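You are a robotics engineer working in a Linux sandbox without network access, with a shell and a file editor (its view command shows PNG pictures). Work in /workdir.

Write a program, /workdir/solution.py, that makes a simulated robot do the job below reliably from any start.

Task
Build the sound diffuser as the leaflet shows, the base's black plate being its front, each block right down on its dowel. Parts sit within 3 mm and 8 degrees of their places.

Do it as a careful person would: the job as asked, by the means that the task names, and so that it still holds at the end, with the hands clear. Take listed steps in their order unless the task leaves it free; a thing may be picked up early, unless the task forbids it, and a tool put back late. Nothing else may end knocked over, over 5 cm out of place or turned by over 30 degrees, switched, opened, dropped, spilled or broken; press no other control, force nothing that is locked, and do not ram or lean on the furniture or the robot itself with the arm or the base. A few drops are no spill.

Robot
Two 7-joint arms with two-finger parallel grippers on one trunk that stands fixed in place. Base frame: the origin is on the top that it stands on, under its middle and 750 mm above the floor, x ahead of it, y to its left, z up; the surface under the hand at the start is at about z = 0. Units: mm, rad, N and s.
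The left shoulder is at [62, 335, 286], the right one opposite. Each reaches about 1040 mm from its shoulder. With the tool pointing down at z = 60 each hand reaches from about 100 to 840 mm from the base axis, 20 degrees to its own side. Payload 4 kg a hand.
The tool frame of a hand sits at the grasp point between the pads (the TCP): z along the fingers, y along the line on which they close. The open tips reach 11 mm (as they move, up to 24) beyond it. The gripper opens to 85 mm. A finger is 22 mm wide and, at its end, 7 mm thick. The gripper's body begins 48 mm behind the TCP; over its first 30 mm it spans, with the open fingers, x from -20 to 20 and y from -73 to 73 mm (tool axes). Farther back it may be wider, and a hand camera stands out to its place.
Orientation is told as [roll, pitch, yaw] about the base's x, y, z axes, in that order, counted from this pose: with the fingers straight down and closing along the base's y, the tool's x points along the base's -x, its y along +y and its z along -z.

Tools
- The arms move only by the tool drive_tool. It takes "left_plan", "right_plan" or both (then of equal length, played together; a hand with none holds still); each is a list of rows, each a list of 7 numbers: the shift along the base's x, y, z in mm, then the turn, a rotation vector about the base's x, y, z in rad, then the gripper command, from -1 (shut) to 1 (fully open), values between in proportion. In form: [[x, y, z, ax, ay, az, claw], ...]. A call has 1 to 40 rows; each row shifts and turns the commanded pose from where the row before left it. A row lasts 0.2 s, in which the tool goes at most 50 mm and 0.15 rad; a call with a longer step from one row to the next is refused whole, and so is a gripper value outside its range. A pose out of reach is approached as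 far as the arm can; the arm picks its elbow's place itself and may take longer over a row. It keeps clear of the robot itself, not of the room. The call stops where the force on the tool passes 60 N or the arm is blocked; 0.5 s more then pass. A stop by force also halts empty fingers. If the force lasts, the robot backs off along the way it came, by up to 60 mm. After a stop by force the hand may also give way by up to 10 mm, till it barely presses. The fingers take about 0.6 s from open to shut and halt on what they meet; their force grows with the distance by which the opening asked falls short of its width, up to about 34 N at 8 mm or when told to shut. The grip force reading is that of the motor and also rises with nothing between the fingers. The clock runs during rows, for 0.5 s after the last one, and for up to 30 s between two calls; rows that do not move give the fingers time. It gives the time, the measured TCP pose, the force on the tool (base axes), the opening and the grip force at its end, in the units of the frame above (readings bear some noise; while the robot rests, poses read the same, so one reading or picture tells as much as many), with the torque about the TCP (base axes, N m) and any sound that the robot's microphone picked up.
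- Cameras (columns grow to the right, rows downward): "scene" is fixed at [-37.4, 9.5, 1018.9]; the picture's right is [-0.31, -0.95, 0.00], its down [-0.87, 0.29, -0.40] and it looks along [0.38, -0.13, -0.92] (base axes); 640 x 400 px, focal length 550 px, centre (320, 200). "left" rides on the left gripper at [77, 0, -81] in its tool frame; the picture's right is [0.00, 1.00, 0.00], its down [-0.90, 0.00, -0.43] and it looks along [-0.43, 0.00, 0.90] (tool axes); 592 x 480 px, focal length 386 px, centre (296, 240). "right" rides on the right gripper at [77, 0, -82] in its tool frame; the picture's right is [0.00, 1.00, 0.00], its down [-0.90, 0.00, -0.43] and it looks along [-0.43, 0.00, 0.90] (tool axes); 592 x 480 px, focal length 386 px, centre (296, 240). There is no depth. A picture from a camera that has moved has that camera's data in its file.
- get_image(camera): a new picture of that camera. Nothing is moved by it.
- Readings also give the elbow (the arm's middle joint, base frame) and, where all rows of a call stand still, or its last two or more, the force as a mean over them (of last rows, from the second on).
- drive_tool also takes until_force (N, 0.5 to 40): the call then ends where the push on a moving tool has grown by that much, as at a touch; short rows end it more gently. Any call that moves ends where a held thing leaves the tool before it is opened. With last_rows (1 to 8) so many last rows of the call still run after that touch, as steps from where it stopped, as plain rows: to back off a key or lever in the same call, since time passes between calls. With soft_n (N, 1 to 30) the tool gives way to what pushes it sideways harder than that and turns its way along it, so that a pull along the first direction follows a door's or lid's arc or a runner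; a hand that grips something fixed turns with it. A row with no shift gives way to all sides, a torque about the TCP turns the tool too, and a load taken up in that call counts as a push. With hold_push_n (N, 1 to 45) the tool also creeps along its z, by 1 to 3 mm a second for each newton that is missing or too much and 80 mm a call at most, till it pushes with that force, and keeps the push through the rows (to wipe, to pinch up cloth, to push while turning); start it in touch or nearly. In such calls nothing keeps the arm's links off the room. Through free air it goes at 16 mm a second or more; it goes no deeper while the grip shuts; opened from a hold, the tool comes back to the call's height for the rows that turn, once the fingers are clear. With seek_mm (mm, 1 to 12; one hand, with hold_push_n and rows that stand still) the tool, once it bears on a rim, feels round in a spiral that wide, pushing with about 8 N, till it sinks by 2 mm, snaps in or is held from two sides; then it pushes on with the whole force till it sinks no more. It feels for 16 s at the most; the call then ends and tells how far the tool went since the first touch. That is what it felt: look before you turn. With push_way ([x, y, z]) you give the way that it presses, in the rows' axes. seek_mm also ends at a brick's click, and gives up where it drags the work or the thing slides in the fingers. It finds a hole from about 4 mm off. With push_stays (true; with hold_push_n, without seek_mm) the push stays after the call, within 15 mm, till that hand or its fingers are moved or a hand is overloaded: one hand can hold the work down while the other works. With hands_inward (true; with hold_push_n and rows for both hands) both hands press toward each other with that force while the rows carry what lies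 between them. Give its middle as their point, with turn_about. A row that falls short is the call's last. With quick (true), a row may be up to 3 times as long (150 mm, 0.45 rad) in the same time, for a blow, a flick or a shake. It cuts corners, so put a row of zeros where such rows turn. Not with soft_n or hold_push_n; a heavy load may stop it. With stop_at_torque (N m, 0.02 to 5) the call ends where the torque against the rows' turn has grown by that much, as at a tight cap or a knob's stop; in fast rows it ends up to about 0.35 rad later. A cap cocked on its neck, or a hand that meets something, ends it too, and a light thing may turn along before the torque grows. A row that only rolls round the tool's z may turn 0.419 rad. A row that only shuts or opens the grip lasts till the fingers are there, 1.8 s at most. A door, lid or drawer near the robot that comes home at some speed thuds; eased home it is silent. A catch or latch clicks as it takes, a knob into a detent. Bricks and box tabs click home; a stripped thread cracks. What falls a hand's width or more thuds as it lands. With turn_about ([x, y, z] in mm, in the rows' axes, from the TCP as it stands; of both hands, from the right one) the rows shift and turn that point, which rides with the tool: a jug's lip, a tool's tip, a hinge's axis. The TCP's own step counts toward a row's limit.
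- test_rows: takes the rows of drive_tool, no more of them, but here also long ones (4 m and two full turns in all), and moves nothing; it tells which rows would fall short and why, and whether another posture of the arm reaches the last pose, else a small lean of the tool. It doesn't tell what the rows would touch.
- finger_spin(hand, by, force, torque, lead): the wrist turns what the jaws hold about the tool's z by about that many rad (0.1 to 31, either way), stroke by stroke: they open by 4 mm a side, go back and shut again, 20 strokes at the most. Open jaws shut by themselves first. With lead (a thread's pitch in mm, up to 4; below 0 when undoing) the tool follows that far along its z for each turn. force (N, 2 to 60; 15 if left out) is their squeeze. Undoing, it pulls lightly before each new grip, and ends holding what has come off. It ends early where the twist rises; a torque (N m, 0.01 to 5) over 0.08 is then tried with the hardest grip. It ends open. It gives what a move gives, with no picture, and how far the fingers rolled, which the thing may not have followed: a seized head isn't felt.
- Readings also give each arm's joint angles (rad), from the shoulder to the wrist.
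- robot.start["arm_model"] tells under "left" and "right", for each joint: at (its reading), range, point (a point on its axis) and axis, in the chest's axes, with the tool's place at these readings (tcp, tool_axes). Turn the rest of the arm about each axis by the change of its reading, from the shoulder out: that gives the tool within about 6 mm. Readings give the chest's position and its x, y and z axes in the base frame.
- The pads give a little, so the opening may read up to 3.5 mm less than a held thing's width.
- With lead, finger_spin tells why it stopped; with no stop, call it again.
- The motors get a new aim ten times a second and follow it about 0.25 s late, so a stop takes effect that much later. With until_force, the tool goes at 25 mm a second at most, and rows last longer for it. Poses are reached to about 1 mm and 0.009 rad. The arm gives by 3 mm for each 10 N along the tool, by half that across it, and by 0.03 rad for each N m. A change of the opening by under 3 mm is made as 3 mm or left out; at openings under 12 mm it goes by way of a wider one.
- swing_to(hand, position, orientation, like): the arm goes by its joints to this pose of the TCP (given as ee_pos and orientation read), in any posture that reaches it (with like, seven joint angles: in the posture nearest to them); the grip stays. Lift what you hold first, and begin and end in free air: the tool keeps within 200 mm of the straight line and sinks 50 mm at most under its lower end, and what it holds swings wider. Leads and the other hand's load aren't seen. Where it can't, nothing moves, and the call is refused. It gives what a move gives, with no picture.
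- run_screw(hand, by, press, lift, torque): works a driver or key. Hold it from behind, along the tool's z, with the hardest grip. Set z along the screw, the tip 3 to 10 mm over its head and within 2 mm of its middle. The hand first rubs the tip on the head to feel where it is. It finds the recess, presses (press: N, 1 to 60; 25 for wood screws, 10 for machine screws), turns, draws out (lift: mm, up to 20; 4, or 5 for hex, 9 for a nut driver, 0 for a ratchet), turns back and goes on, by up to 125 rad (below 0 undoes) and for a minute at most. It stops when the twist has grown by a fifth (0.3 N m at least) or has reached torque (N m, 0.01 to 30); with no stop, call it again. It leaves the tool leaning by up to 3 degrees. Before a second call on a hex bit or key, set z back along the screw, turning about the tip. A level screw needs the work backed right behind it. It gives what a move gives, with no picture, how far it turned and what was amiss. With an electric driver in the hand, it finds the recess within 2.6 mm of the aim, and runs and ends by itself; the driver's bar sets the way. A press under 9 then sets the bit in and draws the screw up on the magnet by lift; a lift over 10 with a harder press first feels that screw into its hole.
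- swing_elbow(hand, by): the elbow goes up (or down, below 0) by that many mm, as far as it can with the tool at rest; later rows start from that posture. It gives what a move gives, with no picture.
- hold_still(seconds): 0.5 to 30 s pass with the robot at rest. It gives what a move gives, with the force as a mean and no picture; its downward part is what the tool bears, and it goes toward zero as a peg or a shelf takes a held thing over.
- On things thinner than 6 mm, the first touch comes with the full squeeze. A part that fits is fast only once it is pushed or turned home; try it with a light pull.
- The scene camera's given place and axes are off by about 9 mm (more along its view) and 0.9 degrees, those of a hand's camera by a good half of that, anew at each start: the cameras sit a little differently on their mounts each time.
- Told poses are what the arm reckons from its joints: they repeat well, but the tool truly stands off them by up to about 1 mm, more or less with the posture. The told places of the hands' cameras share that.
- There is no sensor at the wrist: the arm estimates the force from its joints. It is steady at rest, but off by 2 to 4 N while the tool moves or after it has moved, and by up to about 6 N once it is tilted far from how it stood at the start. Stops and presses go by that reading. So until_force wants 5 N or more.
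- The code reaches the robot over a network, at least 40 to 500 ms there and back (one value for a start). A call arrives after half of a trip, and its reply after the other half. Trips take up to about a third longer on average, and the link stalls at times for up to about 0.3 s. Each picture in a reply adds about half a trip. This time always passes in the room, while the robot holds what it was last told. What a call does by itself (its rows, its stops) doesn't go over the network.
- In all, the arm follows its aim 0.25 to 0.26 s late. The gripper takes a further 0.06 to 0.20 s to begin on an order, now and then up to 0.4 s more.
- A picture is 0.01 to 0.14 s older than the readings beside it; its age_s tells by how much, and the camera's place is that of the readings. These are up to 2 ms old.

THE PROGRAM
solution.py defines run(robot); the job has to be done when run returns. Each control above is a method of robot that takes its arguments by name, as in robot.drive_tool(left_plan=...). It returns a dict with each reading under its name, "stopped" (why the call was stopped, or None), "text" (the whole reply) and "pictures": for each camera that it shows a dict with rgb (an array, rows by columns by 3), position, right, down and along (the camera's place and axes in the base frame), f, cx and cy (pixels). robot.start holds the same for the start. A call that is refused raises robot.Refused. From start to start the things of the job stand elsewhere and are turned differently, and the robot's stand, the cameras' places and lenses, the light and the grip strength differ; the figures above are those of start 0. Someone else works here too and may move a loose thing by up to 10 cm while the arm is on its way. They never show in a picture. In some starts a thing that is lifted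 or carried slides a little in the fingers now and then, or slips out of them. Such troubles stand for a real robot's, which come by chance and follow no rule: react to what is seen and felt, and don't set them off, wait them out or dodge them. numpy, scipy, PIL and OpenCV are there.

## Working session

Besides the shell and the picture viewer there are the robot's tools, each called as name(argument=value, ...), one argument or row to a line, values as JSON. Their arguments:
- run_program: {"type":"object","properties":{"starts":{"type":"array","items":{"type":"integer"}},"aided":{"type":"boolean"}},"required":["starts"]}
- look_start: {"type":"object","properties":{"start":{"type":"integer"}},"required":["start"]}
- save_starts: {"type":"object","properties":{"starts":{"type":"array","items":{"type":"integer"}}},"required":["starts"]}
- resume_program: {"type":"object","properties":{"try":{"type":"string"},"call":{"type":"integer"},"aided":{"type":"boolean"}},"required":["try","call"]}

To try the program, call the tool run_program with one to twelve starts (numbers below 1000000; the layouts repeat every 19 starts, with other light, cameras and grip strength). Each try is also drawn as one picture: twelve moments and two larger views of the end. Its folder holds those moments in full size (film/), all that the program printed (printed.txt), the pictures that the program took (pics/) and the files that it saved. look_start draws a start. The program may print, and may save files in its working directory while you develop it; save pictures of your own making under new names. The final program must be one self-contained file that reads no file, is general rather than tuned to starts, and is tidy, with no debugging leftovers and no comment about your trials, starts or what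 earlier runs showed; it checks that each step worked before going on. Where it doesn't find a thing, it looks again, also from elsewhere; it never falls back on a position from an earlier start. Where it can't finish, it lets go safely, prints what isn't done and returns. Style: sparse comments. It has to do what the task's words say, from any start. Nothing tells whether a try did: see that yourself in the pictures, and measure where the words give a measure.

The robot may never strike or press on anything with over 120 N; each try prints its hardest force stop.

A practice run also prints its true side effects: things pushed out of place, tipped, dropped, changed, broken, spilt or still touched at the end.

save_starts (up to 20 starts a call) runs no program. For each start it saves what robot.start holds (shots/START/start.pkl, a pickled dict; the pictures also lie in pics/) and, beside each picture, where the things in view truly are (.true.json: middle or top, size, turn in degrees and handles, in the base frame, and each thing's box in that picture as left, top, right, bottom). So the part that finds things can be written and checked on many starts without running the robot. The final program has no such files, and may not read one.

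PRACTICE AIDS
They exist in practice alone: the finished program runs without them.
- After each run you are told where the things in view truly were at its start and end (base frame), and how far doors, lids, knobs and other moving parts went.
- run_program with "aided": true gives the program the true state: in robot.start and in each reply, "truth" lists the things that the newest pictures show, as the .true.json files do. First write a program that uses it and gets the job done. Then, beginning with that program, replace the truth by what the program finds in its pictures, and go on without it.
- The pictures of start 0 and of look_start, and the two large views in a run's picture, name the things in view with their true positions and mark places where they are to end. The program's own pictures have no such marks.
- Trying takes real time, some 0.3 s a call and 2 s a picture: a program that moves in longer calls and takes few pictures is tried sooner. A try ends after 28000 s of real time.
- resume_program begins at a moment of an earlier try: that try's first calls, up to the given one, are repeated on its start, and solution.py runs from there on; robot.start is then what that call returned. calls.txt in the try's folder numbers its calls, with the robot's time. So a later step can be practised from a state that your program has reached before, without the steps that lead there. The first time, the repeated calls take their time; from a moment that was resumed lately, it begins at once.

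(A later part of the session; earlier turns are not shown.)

View /workdir/dev/v.png

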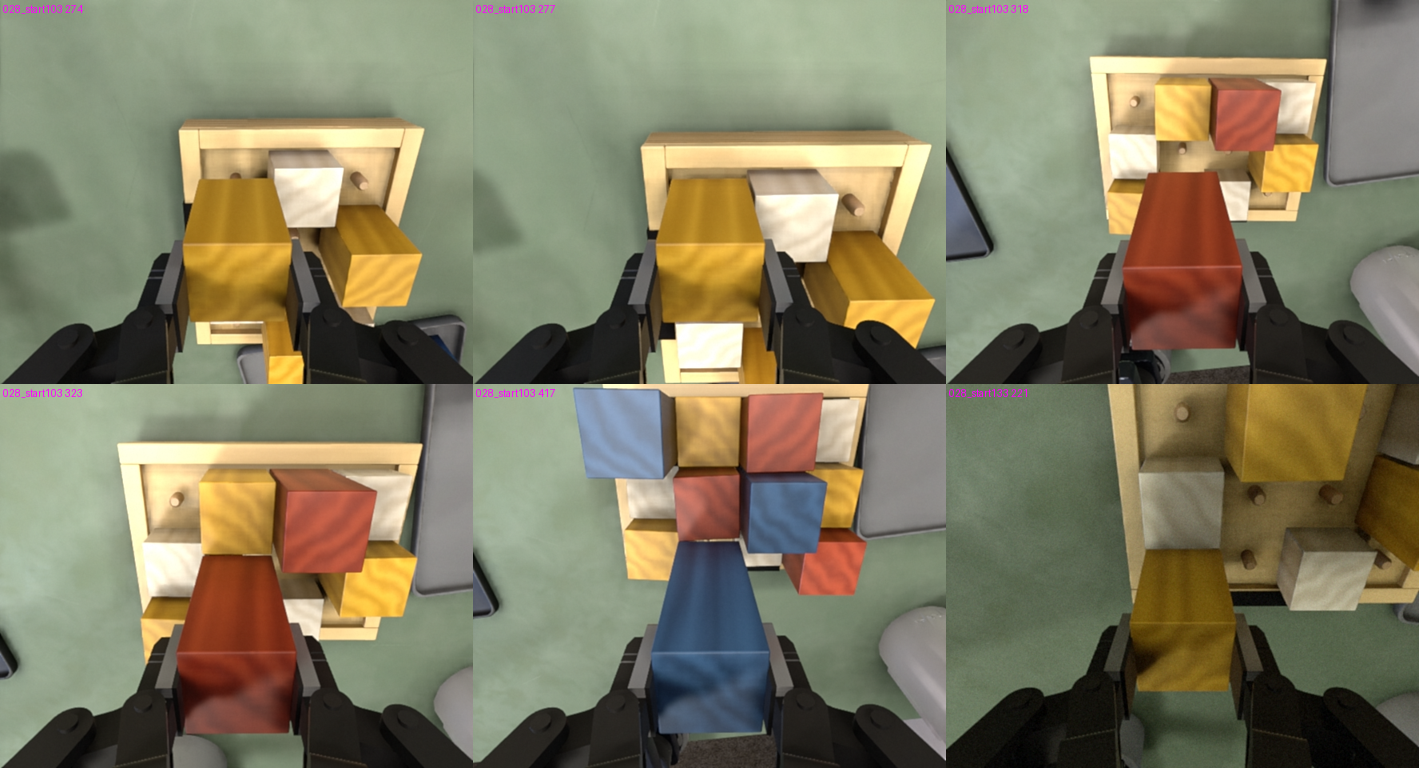

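```bash
cd /workdir; wc -l dev/p*.py; cat dev/p1_vision.py
```

```text
  610 dev/p1_vision.py
  287 dev/p2_arms.py
  594 dev/p3_job.py
   57 dev/p4_dev.py
   11 dev/pics.py
 1559 total
"""Builds the sound diffuser: reads the leaflet, then sets each block down on its dowel."""
import collections
import contextlib
import functools
import itertools

import cv2
import numpy as np
from scipy.spatial.transform import Rotation

DEG = np.pi / 180
UP = np.array([0.0, 0.0, 1.0])
TOOL_DOWN = np.diag([-1.0, 1.0, -1.0])

# The parts, in mm. The base's x runs from its front to its back.
HEIGHTS = {"white": 32.0, "yellow": 56.0, "red": 80.0, "blue": 104.0}
SIDE, PITCH, ROWS, COLUMNS = 38.0, 40.0, 3, 4
BASE_HALF = np.array([74.0, 94.0, 17.0])
FLOOR_Z, RIM_Z, DOWEL_Z, TRAY_Z, TRAY_RIM_Z = 28.0, 34.0, 42.0, 4.0, 12.0
CELLS = list(itertools.product(range(ROWS), range(COLUMNS)))
GRID_STEP = 4
TABLE = np.mgrid[110:430:GRID_STEP, -400:401:GRID_STEP, 0:1][..., 0].transpose(1, 2, 0).astype(float)

RNG = np.random.default_rng(0)


class Trouble(Exception):
    pass


def note(*words):
    pass


# ---------------------------------------------------------------- geometry

def turn(vector):
    return Rotation.from_rotvec(vector).as_matrix()


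def turn_of(matrix):
    return Rotation.from_matrix(matrix).as_rotvec()


def about_z(angle):
    return turn([0, 0, angle])


def norm(v):
    return np.linalg.norm(v, axis=-1)


def unit(v):
    return v / np.maximum(norm(v), 1e-9)[..., None]


def wrap(angle, period=2 * np.pi):
    return (angle + period / 2) % period - period / 2


def ray_hits(origin, target, half):
    """Whether lines from origin to target cross a box; both are in the box's own axes."""
    way = target - origin
    way = np.where(np.abs(way) < 1e-9, 1e-9, way)
    a, b = (-half - origin) / way, (half - origin) / way
    enter, leave = np.minimum(a, b).max(-1), np.maximum(a, b).min(-1)
    return (enter < leave) & (enter < 1) & (leave > 0)


def skin(half, step):
    """Points all over a box's surface."""
    axes = [np.linspace(-h, h, int(np.ceil(2 * h / step)) + 1) for h in half]
    grid = np.stack(np.meshgrid(*axes), -1).reshape(-1, 3)
    return grid[(np.abs(grid) > np.asarray(half) - 1e-6).any(1)]


class Body:
    """A box with its middle p, axes R and half sizes."""

    def __init__(self, p, R, half, colour=None):
        self.p, self.R, self.half = np.array(p, float), np.array(R, float), np.array(half, float)
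        self.colour = colour

    def at(self, p, R):
        return Body(p, R, self.half, self.colour)

    def world(self, points):
        return self.p + np.asarray(points) @ self.R.T

    def local(self, points):
        return (points - self.p) @ self.R

    def corners(self):
        return self.world(skin(self.half, 1e6))

    def distance(self, points):
        beyond = np.abs(self.local(points)) - self.half
        return norm(np.maximum(beyond, 0)) + np.minimum(beyond.max(-1), 0)

    @property
    def top(self):
        return self.p[2] + np.abs(self.R[2]) @ self.half

    @property
    def bottom(self):
        return 2 * self.p[2] - self.top

    @property
    def yaw(self):
        return np.arctan2(self.R[1, 0], self.R[0, 0])

    @property
    def lean(self):
        return np.arccos(min(1.0, abs(self.R[2, 2])))


def block_half(colour):
    return np.array([SIDE, SIDE, HEIGHTS[colour]]) / 2


def seat(base, cell, colour):
    """The block as it sits on its dowel. Row 0 is the back one, column 0 the left one."""
    x, y = (1 - cell[0]) * PITCH, (1.5 - cell[1]) * PITCH
    z = FLOOR_Z + HEIGHTS[colour] / 2 - BASE_HALF[2]
    return Body(base.world([x, y, z]), base.R, block_half(colour), colour)


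def tip_reach(width):
    """How far the finger tips stand beyond the TCP at this opening."""
    return np.sqrt(57.0 ** 2 - (width / 2 - 5.9) ** 2) - 32.7


def finger_parts(width):
    """Boxes (low corner, high corner) round both fingers, in the tool's axes."""
    tip, w = tip_reach(width), width / 2
    one = [((-11, w, tip - 38), (11, w + 8, tip)),
           ((-13, w + 6, tip - 50), (13, w + 15, tip - 19)),
           ((-20, w - 6, tip - 58), (20, w + 24, tip - 43)),
           ((-20, 0, -100), (20, max(63, w + 31), tip - 57))]
    return [(np.multiply(lo, (1, s, 1)), np.multiply(hi, (1, s, 1))) for lo, hi in one for s in (-1, 1)]


def bodies_of(parts, p, R):
    return [Body(p + R @ (np.add(lo, hi) / 2), R, np.abs(np.subtract(hi, lo)) / 2) for lo, hi in parts]


# ---------------------------------------------------------------- pictures

class Lens:
    """What is known of one hand camera: how it sits off its told place, and how the table looks to it."""

    def __init__(self):
        self.mount = np.zeros(6)
        self.table = None


def rise(value, low, high):
    return np.clip((value - low) / (high - low), 0, 1)


class View:
    def __init__(self, picture, lens, tool, width):
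        rgb = picture["rgb"].astype(np.float32)
        self.sharp = np.sqrt(cv2.GaussianBlur(rgb, (0, 0), 0.7) + 12) * 22
        self.size = np.array(rgb.shape[1::-1])
        self.f, self.centre = picture["f"], np.array([picture["cx"], picture["cy"]]) - 0.5
        self.told_p = np.array(picture["position"], float)
        axes = np.array([picture["right"], picture["down"], picture["along"]]).T
        self.told_R = Rotation.from_matrix(axes).as_matrix()
        self.lens, self.tool = lens, tool
        self.fingers = bodies_of(finger_parts(width), *tool)
        self.free = ~self.cover(self.fingers, 2.0)
        self.sort_colours(np.log(cv2.GaussianBlur(rgb, (0, 0), 1.2) + 4))

    def sort_colours(self, log):
        """Rates each pixel for each colour, against the table's colour so that the cast drops out."""
        tone = np.dstack([log[..., 0] - log[..., 1], log[..., 2] - log[..., 1], log[..., 1]])
        if self.lens.table is None:
            middle = TABLE[10:-7:3, ::3]
            some = sample(tone, self.project(middle))[self.sees(middle)]
            some = some[some[:, 0] <= np.median(some[:, 0])]
            alike = norm(some[:, None, :2] - some[:, :2]) < 0.035
            self.lens.table = np.median(some[alike[alike.sum(1).argmax()]], 0)
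        some, table = tone[::4, ::4][self.free[::4, ::4]], self.lens.table
        near = norm(some[:, :2] - table[:2]) < 0.05
        if near.mean() > 0.04:
            table = np.median(some[near], 0)
        self.tone = (tone - table).astype(np.float32)
        r, b, light = self.tone.transpose(2, 0, 1)
        # Overexposure hides how warm a colour is, and whether it is wood or white.
        full_red, full_green, _ = rise(log, np.log(240), np.log(252)).transpose(2, 0, 1)
        r = r + full_red * np.maximum(0.26 - r, 0)
        red = rise(r + 0.45 * b, 0.3, 0.42) * rise(r, 0.36, 0.48)
        warm = rise(r, 0.07, 0.13) * (1 - red)
        yellow = rise(-b - 0.15 * np.maximum(0.3 - light, 0), 0.26, 0.38)
        pale = rise(b - 0.3 * r, -0.11, -0.05)
        grey = rise(b - r, -0.06, 0.0) * rise(-light, -0.35, -0.1)
        self.shade = {
            "red": red,
            "blue": rise(b - r, 0.2, 0.32) * rise(b, 0.18, 0.28),
            "yellow": warm * yellow * rise(r, 0.18, 0.26),
            "wood": warm * (1 - yellow) * np.maximum(1 - pale, full_green) * rise(light, -0.9, -0.6),
            "white": warm * pale * (1 - grey) * rise(light, -0.8, -0.5) * rise(-r, -0.36, -0.28),
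        }

    @property
    def p(self):
        return self.told_p + self.told_R @ self.lens.mount[:3]

    @property
    def R(self):
        return self.told_R @ turn(self.lens.mount[3:])

    def project(self, points):
        q = (points - self.p) @ self.R
        return self.centre + self.f * q[..., :2] / np.maximum(q[..., 2:], 1.0)

    def on_level(self, pixels, z):
        ray = np.c_[(pixels - self.centre) / self.f, np.ones(len(pixels))] @ self.R.T
        return self.p + ray * ((z - self.p[2]) / np.minimum(ray[:, 2], -0.05))[:, None]

    def cover(self, bodies, grow=0.0):
        mask = np.zeros(self.size[::-1], np.uint8)
        for body in bodies:
            outline = np.clip(self.project(body.world(skin(body.half + grow, 1e6))), -5000, 5000)
            cv2.fillConvexPoly(mask, cv2.convexHull(np.round(outline).astype(np.int32)), 1)
        return mask > 0

    def sees(self, points, others=(), grow=1.0):
        pixels = self.project(points)
        seen = ((pixels > 3) & (pixels < self.size - 4)).all(-1)
        for body in [*self.fingers, *others]:
            seen &= ~ray_hits(body.local(self.p), body.local(points), body.half + grow)
        return seen


def sample(image, pixels):
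    rows = pixels.astype(np.float32).reshape(len(pixels), -1, 2)
    return cv2.remap(image, rows, None, cv2.INTER_LINEAR).reshape(pixels.shape[:-1] + image.shape[2:])


# ---------------------------------------------------------------- rough poses from colours

def colour_maps(view, colour, others):
    """Evidence from -1 to 1 that a pixel lies within, and outside, a thing of this colour."""
    mine = view.shade[colour]
    blocks = sum(view.shade[c] for c in HEIGHTS if c not in (colour, "white"))
    blocks = blocks + view.shade["white"] * view.cover([o for o in others if o.colour == "white"], 2)
    known = view.free & ~view.cover([o for o in others if o.colour == colour], 1.5)
    within = np.minimum(2 * mine - 1 + blocks, 1) * known
    outside = (1 - 2 * mine) * known
    return [cv2.GaussianBlur(m.astype(np.float32), (0, 0), 1.5) for m in (within, outside)]


def colour_search(views, body, p, R, spread, others, rounds):
    """Improves a crowd of poses until the box's outline matches the colour."""
    maps = [colour_maps(view, body.colour, others) for view in views]
    step = body.half.min() * 1.3 if body.colour != "wood" else 35
    inner = skin(body.half - 2.5, step)
    outer = skin(body.half + 2.5, step * 0.8)
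    outer = outer[(np.abs(outer) > body.half + 2.4).sum(1) > 1]
    for k in range(rounds + 1):
        score = np.zeros(len(p))
        Rt = R.transpose(0, 2, 1)
        inner_points, outer_points = p[:, None] + inner @ Rt, p[:, None] + outer @ Rt
        for view, (within, outside) in zip(views, maps):
            ring = ~ray_hits((view.p - p)[:, None] @ R, outer, body.half + 1)
            clear = (sample(outside, view.project(outer_points)) * ring).sum(1) / np.maximum(ring.sum(1), 1)
            filled = sample(within, view.project(inner_points)).mean(1)
            score += np.where(filled > 0, filled * (1 + clear) / 2, filled)
        best = np.argsort(-score)[:12]
        if k == rounds:
            return body.at(p[best[0]], R[best[0]]), score[best[0]]
        parents = np.repeat(best, 25)
        nudge = RNG.normal(size=(len(parents), 6)) * spread * 0.6 ** k
        nudge[::25] = 0
        p, R = p[parents] + nudge[:, :3], turn(nudge[:, 3:]) @ R[parents]


# ---------------------------------------------------------------- exact poses from edges

def edge_points(start, end, face_a, face_b, depth_a, depth_b):
    """Rows of: point, direction, the normals of both faces that meet there, and their depths."""
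    start, end = np.array(start, float), np.array(end, float)
    count = max(1, int(norm(end - start) / 4.5) - 1)
    return [np.r_[start + (end - start) * (i + 1) / (count + 1), unit(end - start), face_a, face_b, depth_a, depth_b]
            for i in range(count)]


def block_edges(half):
    rows, eye = [], np.eye(3)
    for along, a, b in ((0, 1, 2), (1, 2, 0), (2, 0, 1)):
        for sa, sb in itertools.product((-1, 1), repeat=2):
            middle = (eye[a] * sa + eye[b] * sb) * (half - 0.15)
            rows += edge_points(middle - eye[along] * half, middle + eye[along] * half,
                                eye[a] * sa, eye[b] * sb, 2 * half[b], 2 * half[a])
    return np.array(rows)


def base_edges():
    x, y, z = BASE_HALF
    ix, iy, plate = x - 11.7, y - 11.7, 45.0
    rows = edge_points((x, -y, z), (x, y, z), UP, (1, 0, 0), 12, 34)
    rows += edge_points((ix, -iy, z), (ix, iy, z), UP, (-1, 0, 0), 12, 6)
    rows += edge_points((-x - 1.6, -plate, z + 1), (-x - 1.6, plate, z + 1), UP, (-1, 0, 0), 12, 30)
    rows += edge_points((-x + 10.8, -plate, z + 1), (-x + 10.8, plate, z + 1), UP, (1, 0, 0), 12, 1)
    for s in (-1, 1):
        rows += edge_points((-x, s * y, z), (x, s * y, z), UP, (0, s, 0), 12, 34)
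        rows += edge_points((-ix, s * iy, z), (ix, s * iy, z), UP, (0, -s, 0), 12, 6)
        rows += edge_points((-x, s * plate, z), (-x, s * y, z), UP, (-1, 0, 0), 12, 34)
        rows += edge_points((-ix, s * plate, z), (-ix, s * iy, z), UP, (1, 0, 0), 12, 6)
    return np.array(rows)


MOUNT_SPREAD, ARM_SPREAD = np.array([4, 4, 7, 0.006, 0.006, 0.006]), 0.6
EDGES = {"wood": base_edges(), **{colour: block_edges(block_half(colour)) for colour in HEIGHTS}}


class Marks:
    """Where one view shows a body's edges, looked for within reach (mm) of where they are expected."""

    def __init__(self, view, body, others, reach):
        edges = EDGES[body.colour]
        eye = body.local(view.p) - edges[:, :3]
        scale = view.f / norm(eye)
        widths = np.stack([(unit(eye) * edges[:, 6 + 3 * i:9 + 3 * i]).sum(1) * edges[:, 12 + i] for i in (0, 1)]) * scale
        keep = (widths.max(0) > 1) & view.sees(body.world(edges[:, :3]), others, 1.5)
        self.view, self.points = view, edges[keep, :3]
        self.weight = np.where(((widths > 0.3) & (widths < 4)).any(0), 0.25, 1.0)[keep]
        self.pixels, self.normal, self.strength = np.zeros((0, 2)), np.zeros((0, 2)), np.zeros(0)
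        if keep.any():
            self.look(body, edges[keep, 3:6], np.maximum(reach * scale[keep], 1.5))

    def look(self, body, direction, reach):
        pixels = self.view.project(body.world(self.points))
        along = unit(self.view.project(body.world(self.points + direction)) - pixels)
        self.normal = along[:, ::-1] * [1, -1]
        steps = np.arange(-np.ceil(reach.max()) - 2, np.ceil(reach.max()) + 2.1, 0.5)
        grid = (pixels[:, None, None] + steps[:, None, None] * self.normal[:, None, None]
                + np.linspace(-3, 3, 5)[:, None] * along[:, None, None])
        profile = sample(self.view.sharp, np.clip(grid, 0, self.view.size - 1)).mean(2)
        slope, steps = norm(profile[:, 3:] - profile[:, :-3]) / 1.5, (steps[3:] + steps[:-3]) / 2
        before, here, after = slope[:, :-2], slope[:, 1:-1], slope[:, 2:]
        off = steps[1:-1] / reach[:, None]
        merit = np.sqrt(here) * np.exp(-0.6 * off ** 2) * ((here >= before) & (here > after) & (np.abs(off) < 1.2))
        pick = np.arange(len(pixels)), merit.argmax(1)
        shift = 0.25 * (before - after)[pick] / np.minimum((before - 2 * here + after)[pick], -1e-6)
        self.pixels = pixels + (steps[1:-1][pick[1]] + np.clip(shift, -0.25, 0.25))[:, None] * self.normal
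        self.strength = here[pick] * (merit[pick] > 0)

    def misses(self, body):
        return ((self.pixels - self.view.project(body.world(self.points))) * self.normal).sum(1)


def solve(marks, body, start, spread, axes, tolerance, lens=None):
    """Robust least squares for the body's pose, held near start by spread; with a lens, for its mount too."""
    spread = np.maximum(np.r_[spread, MOUNT_SPREAD * bool(lens)], 1e-9)
    for _ in range(5):
        gone = np.r_[(body.p - start.p) @ axes, turn_of(body.R @ start.R.T) @ axes, lens.mount if lens else np.zeros(6)]
        matrix, vector = np.eye(12), -gone / spread
        for m in marks:
            view, points, misses = m.view, body.world(m.points), m.misses(body)
            q = (points - view.p) @ view.R
            slope = np.c_[m.normal, -(m.normal * q[:, :2]).sum(1) / q[:, 2]] * view.f / q[:, 2:]
            pull = slope @ view.R.T
            rows = np.c_[pull @ axes, np.cross(points - body.p, pull) @ axes, -slope, np.cross(slope, q)] * spread
            weights = m.weight * rise(m.strength, 1.0, 6.0) / (1 + (misses / tolerance) ** 2) ** 2
            weighted = rows.T * weights
            if lens:  # The arm's own error shifts each view a little.
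                slack = pull.T * weights
                weighted -= weighted @ pull @ np.linalg.solve(slack @ pull + np.eye(3) / ARM_SPREAD ** 2, slack)
            matrix, vector = matrix + weighted @ rows, vector + weighted @ misses
        step = np.linalg.solve(matrix, vector) * spread
        body = body.at(body.p + axes @ step[:3], turn(axes @ step[3:6]) @ body.R)
        if lens:
            lens.mount += step[6:]
    return body


def edge_fit(views, body, spread, others, axes=np.eye(3), reach=3.0):
    """The body's pose fitted to its edges, and the share of them that the pictures bear out."""
    start = body
    for k, tolerance in enumerate((6.0, 3.0, 1.8, 1.2)):
        marks = [Marks(view, body, others, reach * 0.6 ** k) for view in views]
        body = solve(marks, body, start, spread, axes, tolerance)
    met = np.concatenate([(np.abs(m.misses(body)) < 1.2) & (m.strength > 2.0) for m in marks])
    weight = np.concatenate([m.weight for m in marks])
    return body, (met * weight).sum() / max(weight.sum(), 12), marks


def colour_share(views, body, others):
    """The share of the body's visible surface that shows its colour; glare makes the pale ones look like wood."""
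    points = skin(body.half, 6.0)
    points = points[(np.abs(points) > body.half - 1).sum(1) == 1]
    normals = np.sign(points) * (np.abs(points) > body.half - 1)
    found = total = 0.0
    for view in views:
        facing = np.maximum((unit(body.local(view.p) - points) * normals).sum(1), 0) * view.sees(body.world(points), others)
        shade = view.shade[body.colour] + view.shade["wood"] * (body.colour in ("white", "yellow")) / 2
        found += facing @ sample(shade, view.project(body.world(points))[None])[0]
        total += facing.sum()
    return found / max(total, 5.0)


def spread_of(shift=0.0, height=0.0, lean=0.0, yaw=0.0):
    return np.array([shift, shift, height, lean * DEG, lean * DEG, yaw * DEG])


# ---------------------------------------------------------------- finding things

IN_HAND = np.array([3.0, 0.8, 3.0, 0.3 * DEG, 4 * DEG, 0.3 * DEG])


def patches(view, colour, others, least):
    """Pixels of each patch of this colour that no known thing explains; least is an area in mm2."""
    mask = (view.shade[colour] > 0.5) & view.free & ~view.cover([o for o in others if o.colour == colour], 3)
    mask = cv2.morphologyEx(mask.astype(np.uint8), cv2.MORPH_OPEN, np.ones((5, 5), np.uint8))
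    count, labels, stats, middles = cv2.connectedComponentsWithStats(mask)
    for i in 1 + np.argsort(norm(middles[1:] - view.centre)):
        middle = view.on_level(middles[i:i + 1], 40)[0]
        area = stats[i, cv2.CC_STAT_AREA] * (((middle - view.p) @ view.R[:, 2]) / view.f) ** 2
        printed = any(o.colour == "paper" and o.distance(middle) < 0 for o in others)
        if area > least and 40 < middle[0] < 720 and abs(middle[1]) < 640 and not printed:
            yield np.argwhere(labels == i)[:, ::-1], area


def find_base(view, others=()):
    """The base as one view shows it, with the marks of its edges."""
    for pixels, _ in sorted(patches(view, "wood", [], 1200), key=lambda patch: -patch[1])[:3]:
        p = view.on_level(pixels[RNG.integers(len(pixels), size=1500)], RIM_Z)
        p += (p.mean(0) - p) * RNG.uniform(0, 1, (len(p), 1)) + RNG.normal(size=p.shape) * [15, 15, 0]
        p[:, 2] = BASE_HALF[2]
        R = turn(RNG.uniform(0, np.pi, (len(p), 1)) * UP)
        shape = Body(p[0], R[0], BASE_HALF, "wood")
        rough, _ = colour_search([view], shape, p, R, spread_of(10, 5, 0, 8), others, rounds=6)
        plates = [rough.world([[s * 69, y, BASE_HALF[2]] for y in range(-36, 37, 8)]) for s in (-1, 1)]
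        dark = [(sample(view.tone, view.project(q)[None])[0, :, 2] < -0.4) & view.sees(q) for q in plates]
        if max(dark[0].mean(), dark[1].mean()) < 0.4:
            continue
        if dark[1].mean() > dark[0].mean():
            rough.R = about_z(np.pi) @ rough.R
        base, support, marks = edge_fit([view], rough, spread_of(5, 6, 0.7, 3), others, reach=5)
        if support > 0.65 and len(marks[0].points) > 60:
            return base, marks[0]
    return None


def pinned(views, base, others):
    """Whether the views show edges of the base that run both ways."""
    edges = EDGES["wood"]
    seen = np.any([view.sees(base.world(edges[:, :3]), others) for view in views], 0)
    return np.abs(edges[seen, 3:5]).sum(0).min() > 10


def joint_fit(views, body, spread, others, reach=3.0):
    """The body refitted and the share of its edges that show, allowing the views to disagree a little."""
    body, support, marks = edge_fit(views, body, spread, others, reach=reach)
    if len(views) > 1:
        alone = [edge_fit([view], body, spread_of(1.5, 0.5, 0.1, 1), others)[1] for view in views]
        support = max(support, np.average(alone, weights=[m.weight.sum() + 0.01 for m in marks]))
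    return body, support


def borne_out(views, body, spread, others, reach=3.0):
    """The body refitted, and how well edges and colour agree with it, from 0 to 1."""
    body, support = joint_fit(views, body, spread, others, reach)
    return body, support * min(1.0, colour_share(views, body, others) / 0.55)


def resting_poses(view, pixels, shape, supports, upright):
    """A crowd of poses in which a block could rest behind these pixels."""
    count = 500 if upright else 4000
    tipped = RNG.choice([0, np.pi / 2], count) + RNG.normal(size=count) * RNG.choice([0, 0, 0.5], count)
    rolled = RNG.uniform(0, np.pi / 2, count) * RNG.choice([0, 0, 0, 1], count)
    R = turn(RNG.uniform(0, 2 * np.pi, (count, 1)) * UP)
    if not upright:
        R = R @ turn(tipped[:, None] * [1, 0, 0]) @ turn(rolled[:, None] * UP)
    spots = pixels[RNG.integers(len(pixels), size=count)].astype(float)
    spots += (pixels.mean(0) - spots) * RNG.uniform(0, 0 if upright else 1, (count, 1))
    return view.on_level(spots, RNG.choice(supports, count) + np.abs(R[:, 2]) @ shape.half), R


def settled(views, block, spread, others):
    """The best edge fit of a block; one that is nearly a cube is tried all three ways round."""
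    ways = [np.eye(3)] + ([np.roll(np.eye(3), k, 1) for k in (1, 2)] if abs(2 * block.half[2] - SIDE) < 10 else [])
    fits = [borne_out(views, block.at(block.p, block.R @ way), spread, others, reach=4) for way in ways]
    return max(fits, key=lambda fit: fit[1])


def find_blocks(views, colour, others, upright):
    """Blocks of this colour, one by one, apart from the known things."""
    known, shape = list(others), Body(np.zeros(3), np.eye(3), block_half(colour), colour)
    rough = spread_of(4, 1, 0, 12) if upright else spread_of(5, 5, 10, 12)
    fine = spread_of(3, 1, 0.3, 6) if upright else spread_of(3, 3, 4, 5)
    for view in views:
        tried = []
        for _ in range(8):
            fresh = [pixels for pixels, area in patches(view, colour, known, 750 if upright else 450)
                     if area < 30000 and not any(np.array_equal(pixels[0], t) for t in tried)]
            if not fresh:
                break
            place = view.on_level(fresh[0].mean(0)[None], 40)[0]
            props = [] if upright else [0, *(max(o.top, DOWEL_Z) for o in known if o.distance(place) < 45)]
            p, R = resting_poses(view, fresh[0], shape, [TRAY_Z, *props], upright)
            near = [v for v in views if v.sees(p[:40]).mean() > 0.5] or [view]
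            block, score = colour_search(near, shape, p, R, rough, known, rounds=5 if upright else 8)
            block, merit = settled(near, block, fine, known) if score > 0.3 else (block, 0)
            note("  candidate", upright, block, score, merit, len(near))
            apart = all(other.distance(block.p) > 7 for other in known)
            if apart and merit > (0.85 if upright else 0.6) and -6 < block.bottom < (11 if upright else 140):
                known.append(block)
                yield block
            else:
                tried.append(fresh[0][0])


def find_held(view, guess, others):
    """The block between the fingers, which may have slid or swung there, and the share of its edges that show."""
    p, R = view.tool
    pads, fits = p + 12 * R[:, 2], []
    for swing, drop in itertools.product((0, 6, -6, 14, -14, 24, -24), (*range(0, 33, 4), -4)):
        swung = turn(R[:, 1] * swing * DEG)
        start = guess.at(pads + swung @ (guess.p - drop * UP - pads), swung @ guess.R)
        block, support, _ = edge_fit([view], start, IN_HAND, others, R)
        fits.append((support - norm(block.p - guess.p) / 400 - norm(turn_of(block.R @ guess.R.T)) / 3, block, support))
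        if fits[-1][0] > 0.92:
            break
    return max(fits, key=lambda fit: fit[0])[1:]


def rings(*radii):
    return np.vstack([about_z(angle)[:, 0] * r for r in radii for angle in np.arange(12) * np.pi / 6])


def end_darkness(views, block, end, others):
    """The brightness of an end's middle over that of its border, in the best view of it; None where there is none."""
    face, best, ratio = end * block.half[2] * UP, 0.45, None
    for view in views:
        line = view.p - block.world(face)
        quality = end * unit(line) @ block.R[:, 2] * view.f / norm(line)
        if quality > best and view.sees(block.world(face + rings(10)), others).all():
            middles = np.vstack([np.zeros(3), rings(3)])[:, None]
            inner, outer = (sample(view.sharp, view.project(block.world(face + middles + spots))).sum(2)
                            for spots in (rings(1.2, 2.4, 3.6), rings(8, 10)))
            best, ratio = quality, (np.percentile(inner, 35, axis=1) / np.percentile(outer, 35, axis=1)).min()
    note("  hole", end, best, ratio)
    return ratio


def hole_side(views, block, others):
    """Which end of the block's own z has the hole: 1 or -1, or 0 where no picture shows an end well enough."""
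    ends = [end_darkness(views, block, end, others) for end in (1, -1)]
    if not any(ends):
        return 0
    doubtful = 0.78 if block.lean < 45 * DEG else 0.88
    return 1 if (ends[0] or doubtful) < (ends[1] or doubtful) else -1


def read_leaflet(view):
    """The colour of each cell in the leaflet's picture from above, and that picture's corners; or None."""
    r, b, _ = view.tone.transpose(2, 0, 1)
    ink = ((r > 0.14) & (r - b > 0.42) | (view.shade["blue"] > 0.5)) & view.free
    ink = cv2.morphologyEx(ink.astype(np.uint8), cv2.MORPH_CLOSE, np.ones((3, 3), np.uint8))
    x, y = BASE_HALF[:2]
    frame = np.float32([[x, y], [x, -y], [-x, -y], [-x, y]])
    patch = np.stack(np.meshgrid(*[np.linspace(-11, 11, 6)] * 2), -1).reshape(-1, 2)
    for contour in cv2.findContours(ink, cv2.RETR_EXTERNAL, cv2.CHAIN_APPROX_NONE)[0]:
        hull = cv2.convexHull(contour)
        if cv2.contourArea(hull) < 3000 or len(hull) < 5:
            continue
        quad = cv2.approxPolyN(hull, 4).reshape(4, 2).astype(np.float32)
        if cv2.contourArea(hull) < 0.94 * cv2.contourArea(quad):
            continue
        if cv2.contourArea(quad, oriented=True) < 0:
            quad = quad[::-1]
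        for k in range(4):
            warp = cv2.getPerspectiveTransform(frame, np.roll(quad, k, 0))

            def tones(points):
                return sample(view.tone, cv2.perspectiveTransform(np.float32(points)[None], warp))[0]

            plate = [np.median(tones([[s * 69, v] for v in range(-35, 36, 7)])[:, 2]) for s in (-1, 1)]
            if plate[0] > plate[1] - 0.6:
                continue
            cells = {cell: tones(patch + [(1 - cell[0]) * PITCH, (1.5 - cell[1]) * PITCH]) for cell in CELLS}
            if max(np.std(t, 0).max() for t in cells.values()) > 0.12:
                continue
            plan = {cell: printed_colour(*np.median(t, 0)[:2]) for cell, t in cells.items()}
            if all(list(plan.values()).count(colour) == len(CELLS) // len(HEIGHTS) for colour in HEIGHTS):
                return plan, np.roll(quad, k, 0)
    return None


def leaflet_body(views, quads):
    """A box whose face is the leaflet, from the corners of its picture in two views."""
    cameras = [np.c_[view.R.T, -view.R.T @ view.p] for view in views]
    points = cv2.triangulatePoints(*cameras, *(((quad - view.centre) / view.f).T for view, quad in zip(views, quads)))
    corners = (points[:3] / points[3]).T
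    left = unit(np.array([1, -1, -1, 1]) @ corners * [1, 1, 0])
    out = unit(np.cross(np.array([1, 1, -1, -1]) @ corners, left))
    return Body(corners.mean(0) + 120 * left - 100 * out, np.c_[np.cross(left, out), left, out], [280, 230, 100], "paper")


def printed_colour(r, b):
    if b - r > 0.22:
        return "blue"
    if r + 0.45 * b > 0.45:
        return "red"
    return "yellow" if b < -0.4 else "white"
```

```bash
cd /workdir; cat dev/p2_arms.py
```

```text
# ---------------------------------------------------------------- the arms

UPPER_ARM, FOREARM, WRIST = 420.8, 314.4, 310.0
HAND_PARTS = [((-40, -40, -300), (40, 40, -70)), ((40, -15, -117), (98, 15, -73)),
              ((-62, -20, -112), (-35, 20, -73)), ((30, -47, -177), (82, 47, -138))]
MAST = Body([0, 0, 65], np.eye(3), [80, 35, 65])
PARKING, CRUISE, ELBOW_LIMIT = np.array([355.0, 485.0, 325.0]), 175.0, 440.0
OPEN, READY, NARROW, SHUT = 85.0, 58.0, 46.0, 0.0


def pose_at(p, yaw, tilt=0.0):
    """A tool pose. At yaw 0 the camera is on the robot's side; tilt leans the tool about its closing line."""
    return np.array(p, float), about_z(yaw) @ turn([0, tilt, 0]) @ TOOL_DOWN


def heading(R):
    return np.arctan2(-R[0, 1], R[1, 1])


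def slant(pose):
    return np.arccos(np.clip(-pose[1][2, 2], -1, 1))


def at_height(pose, z):
    return np.array([pose[0][0], pose[0][1], z]), pose[1]


def raised(pose, by):
    return pose[0] + by * UP, pose[1]


def held_as(block, tool):
    """The block in the tool's axes."""
    return block.at((block.p - tool[0]) @ tool[1], tool[1].T @ block.R)


def carried(held, tool):
    return held.at(tool[0] + tool[1] @ held.p, tool[1] @ held.R)


def tool_for(held, block):
    """The tool pose that brings a held block to this pose."""
    R = block.R @ held.R.T
    return block.p - R @ held.p, R


@functools.lru_cache(None)
def hand_skin(width):
    parts = bodies_of(finger_parts(width) + HAND_PARTS, np.zeros(3), np.eye(3))
    return np.vstack([part.world(skin(part.half, 5.0 if part.p[2] > -40 else 14.0)) for part in parts])


def clearance(tool, width, things, floor=0.0):
    """The least distance from the hand to the floor and to these things."""
    points = tool[0] + hand_skin(width) @ tool[1].T
    least = points[:, 2].min() - floor
    for thing in [*things, MAST]:
        near = points[points[:, 2] < thing.top + 12]
        if len(near) and thing.distance(tool[0]) < 220:
            least = min(least, thing.distance(near).min())
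    return least


def headroom(poses, shape, things, margin):
    """The TCP height from which on a shape (points in the tool's axes) passes over everything along the poses."""
    points = np.vstack([p * [1, 1, 0] + shape @ R.T for p, R in poses])
    need = RIM_Z / 2 - points[:, 2].min()
    for thing in [*things, MAST]:
        flat = about_z(thing.yaw)[:, :2]
        over = (np.abs((points - thing.p) @ flat) < np.abs(flat.T @ thing.R) @ thing.half + margin).all(1)
        if over.any():
            need = max(need, max(thing.top, DOWEL_Z) - points[over, 2].min())
    return need


class Link:
    """The robot with its latest readings."""

    def __init__(self, robot):
        self.robot, self.readings = robot, dict(robot.start)

    def call(self, name, **arguments):
        try:
            reply = getattr(self.robot, name)(**arguments)
        except self.robot.Refused as refusal:
            raise Trouble(f"{name} was refused: {refusal}") from refusal
        self.readings.update(reply)
        return reply


class Arm:
    """One arm. Its aim is the commanded pose, from which the rows are counted."""

    def __init__(self, link, name):
        self.link, self.name = link, name
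        self.side = 1 if name == "left" else -1
        self.shoulder = np.array([60.0, 330.0 * self.side, 286.0])
        self.lens = Lens()
        self.aim, self.opening = self.pose, OPEN
        self.held, self.parked = None, False

    def reading(self, what):
        return np.array(self.link.readings[f"{self.name}_{what}"], float)

    @property
    def pose(self):
        return self.reading("ee_pos"), Rotation.from_euler("xyz", self.reading("orientation")).as_matrix() @ TOOL_DOWN

    @property
    def width(self):
        return float(self.reading("gripper_width"))

    def easy_yaw(self, pose):
        """The yaw at which the last joint stands in the middle of its range."""
        line = self.line_to(pose)
        return np.pi + np.arctan2(line[1], line[0])

    def twist(self, pose):
        return wrap(heading(pose[1]) - self.easy_yaw(pose))

    def line_to(self, pose):
        """From the shoulder to the wrist."""
        return pose[0] - WRIST * pose[1][:, 2] - self.shoulder

    def upper_arm(self, pose):
        """From the shoulder to the elbow at its highest."""
        span, way = norm(self.line_to(pose)), unit(self.line_to(pose))
        along = min((UPPER_ARM ** 2 - FOREARM ** 2 + span ** 2) / (2 * span), UPPER_ARM)
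        return along * way + np.sqrt(UPPER_ARM ** 2 - along ** 2) * unit(UP - way * way[2])

    def stoop(self, pose):
        """How far the upper arm leans toward the wrist. Below 0 the elbow tends to swing out."""
        return self.upper_arm(pose)[:2] @ unit(self.line_to(pose)[:2]) / UPPER_ARM

    def reaches(self, pose, spare=0.0):
        """Whether the arm takes this pose with its elbow up, its joints off their limits and clear of the other arm."""
        (p, R), line = pose, self.line_to(pose)
        wrist = self.shoulder + line
        if not 258 < norm(line) < 718 or norm(line[:2]) < 170 + spare or abs(self.twist(pose)) > 135 * DEG:
            return False
        other = np.array([self.shoulder[:2], PARKING[:2] * [1, self.side]]) * [1, -1]
        if norm(wrist[:2] - other).min() < 135 + spare or norm((p + R @ [90, 0, -120])[:2] - other).min() < 100 + spare:
            return False
        if wrist[0] > 300 + 0.55 * wrist[2] or wrist[0] < 120 or abs(wrist[1]) > 500:
            return False
        forearm = unit(line - self.upper_arm(pose))
        bend = unit(np.cross(forearm, R[:, 2]))
        return 0.25 < np.arccos(forearm @ R[:, 2]) < 1.9 and bend @ unit(np.cross(UP, line)) > 0.3

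    def path(self, goals, step, turn_step=0.14):
        """Poses from the aim through the goals, turning the way that keeps the last joint in its range."""
        poses = [self.aim]
        guess = self.easy_yaw(self.aim) - self.side * self.reading("joint angles")[6]
        yaw = guess + wrap(heading(self.aim[1]) - guess)
        for p, R in goals:
            start, start_R = poses[-1]
            easy = self.easy_yaw((p, R))
            next_yaw = yaw + wrap(heading(R) - yaw)
            if abs(next_yaw - yaw) > 0.3 or abs(next_yaw - easy) > 160 * DEG:
                next_yaw = easy + wrap(heading(R) - easy)
            lean = about_z(-yaw) @ start_R
            swing = turn_of(about_z(-next_yaw) @ R @ lean.T)
            count = int(np.ceil(max(norm(p - start) / step, (abs(next_yaw - yaw) + norm(swing)) / turn_step, 1)))
            for s in np.arange(1, count + 1) / count:
                poses.append((start + (p - start) * s, about_z(yaw + (next_yaw - yaw) * s) @ turn(swing * s) @ lean))
            yaw = next_yaw
        return poses

    def plan(self, poses):
        claw = float(np.interp(self.opening, [SHUT, OPEN], [-1, 1]))
        rows = [[*(b[0] - a[0]).tolist(), *turn_of(b[1] @ a[1].T).tolist(), claw] for a, b in zip(poses, poses[1:])]
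        return {f"{self.name}_plan": rows}

    def can_go(self, *goals):
        poses = self.path(goals, 150, 0.6)[:41]
        return not any("fall short" in key for key in self.link.call("test_rows", **self.plan(poses)))

    @property
    def wound(self):
        return abs(self.reading("joint angles")[0]) > 0.55

    @property
    def elbow_room(self):
        return ELBOW_LIMIT - self.side * self.reading("elbow")[1]

    def unwind(self):
        """Turns the shoulder back to the front, with the tool staying in its place."""
        p, R = self.aim
        joints, line = self.reading("joint angles"), self.line_to(self.aim)
        if self.wound and abs(joints[1]) > 0.04 and p[2] > CRUISE - 10 and not self.held:
            joints[[0, 1, 2, 4]] = 0.1, self.stoop(self.aim), 0.1 + self.side * np.arctan2(line[1], line[0]), 0
            orientation = Rotation.from_matrix(R @ TOOL_DOWN).as_euler("xyz")
            with contextlib.suppress(Trouble):
                self.link.call("swing_to", hand=self.name, position=p.tolist(), orientation=orientation.tolist(),
                               like=joints.tolist())
                note("tucked", self.name, self.pose[0] - p, self.reading("joint angles"))

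    def tuck_elbow(self):
        """Lifts an elbow that has sagged outward."""
        sag = self.shoulder[2] + self.upper_arm(self.aim)[2] - self.reading("elbow")[2]
        if self.elbow_room < (70 if self.aim[0][2] > CRUISE - 40 else 40) and sag > 3:
            note("elbow before", self.name, self.reading("elbow"), sag, self.reading("joint angles"))
            with contextlib.suppress(Trouble):
                self.link.call("swing_elbow", hand=self.name, by=float(sag + 10))
            note("elbow after", self.reading("elbow"), self.pose[0] - self.aim[0], self.reading("joint angles"))

    def drive(self, poses, **options):
        self.parked = False
        stopped = self.link.call("drive_tool", **self.plan(poses), **options)["stopped"]
        if self.held and self.width < SIDE - 5:
            self.aim, self.held = self.pose, None
            raise Trouble("a block slipped out of the fingers")
        return stopped

    def go(self, *goals, step=45.0):
        """Goes through the goals in stretches so short that the elbow cannot stray far to the side."""
        poses = self.path(goals, step)
        while len(poses) > 1:
            stoops = np.array([self.stoop(pose) for pose in poses])
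            cramped = (stoops < 0.2) & (stoops.min() < -0.02)
            if len(poses) > 3:
                if cramped[0]:
                    self.unwind()
                self.tuck_elbow()
            count = int(np.clip(self.elbow_room / 32, 2, 40))
            if self.wound and cramped.any():
                count = min(count, max(1, cramped.argmax()))
            part, poses = poses[:count + 1], poses[count:]
            stopped = self.drive(part)
            p, R = self.pose
            if stopped or norm(p - part[-1][0]) > 8 or norm(turn_of(R @ part[-1][1].T)) > 0.06:
                self.back_off(part)
                raise Trouble(f"the {self.name} arm stopped: {stopped or 'it fell short'}")
            self.aim = part[-1]

    def back_off(self, poses):
        """Returns a little along the way on which the arm was stopped."""
        p, R = self.aim = self.pose
        got = np.argmin([norm(q - p) + 200 * norm(turn_of(Q @ R.T)) for q, Q in poses])
        self.drive(self.path([poses[max(0, got - 3)]], 30.0)[:41])
        self.aim = self.pose

    def touch(self, point, force=7.0):
        """Goes gently and straight to a point; tells whether it met something on the way."""
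        start, R = self.aim
        way = unit(point - start)
        stopped = self.drive(self.path([(point, R)], 5.0 + norm(point - start) / 40), until_force=force)
        self.aim = (start + way * ((self.pose[0] - start) @ way) if stopped else point), R
        return bool(stopped)

    def feel_in(self):
        """Presses down and feels round for the hole."""
        self.drive([self.aim] * 4, hold_push_n=10.0, seek_mm=4.0, push_way=[0, 0, -1])
        self.aim = self.pose
        self.go(raised(self.aim, 3))

    def grip(self, opening):
        self.opening, self.held = opening, None
        self.drive([self.aim] * 2)

    def look(self):
        picture = self.link.call("get_image", camera=self.name)["pictures"][self.name]
        return View(picture, self.lens, self.pose, self.width)


def grasps(block, tilts, tight):
    """Tool poses that pinch the block across its width, each with a cost."""
    end = block.half[2] - SIDE / 2
    upright = block.lean < 45 * DEG
    places = [end * np.sign(block.R[2, 2])] if upright else [0.0] if end < 5 else [end, 0.0, -end]
    for closing in (*block.R.T[:2], *-block.R.T[:2]):
        if abs(closing[2]) > 0.6:
            continue
        for tilt, along, aside in itertools.product(tilts, places, (0, -6, 6) if tight else (0,)):
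            z = turn(closing * tilt * DEG) @ downward(closing)
            R = np.c_[np.cross(closing, z), closing, z]
            for back in (-12, 0, 5) if tight else (-12, 0):
                reach = tip_reach(SIDE) + 7 * abs(np.sin(tilt * DEG)) + back
                cost = abs(tilt) / 4 + abs(aside) / 2 + max(back / 2, back / 8) + (along != end) / 2
                yield cost, (block.world([0, 0, along]) + aside * R[:, 0] - reach * z, R)


def downward(closing):
    """The steepest way down between pads that close along this line."""
    return unit(closing * closing[2] - UP)
```

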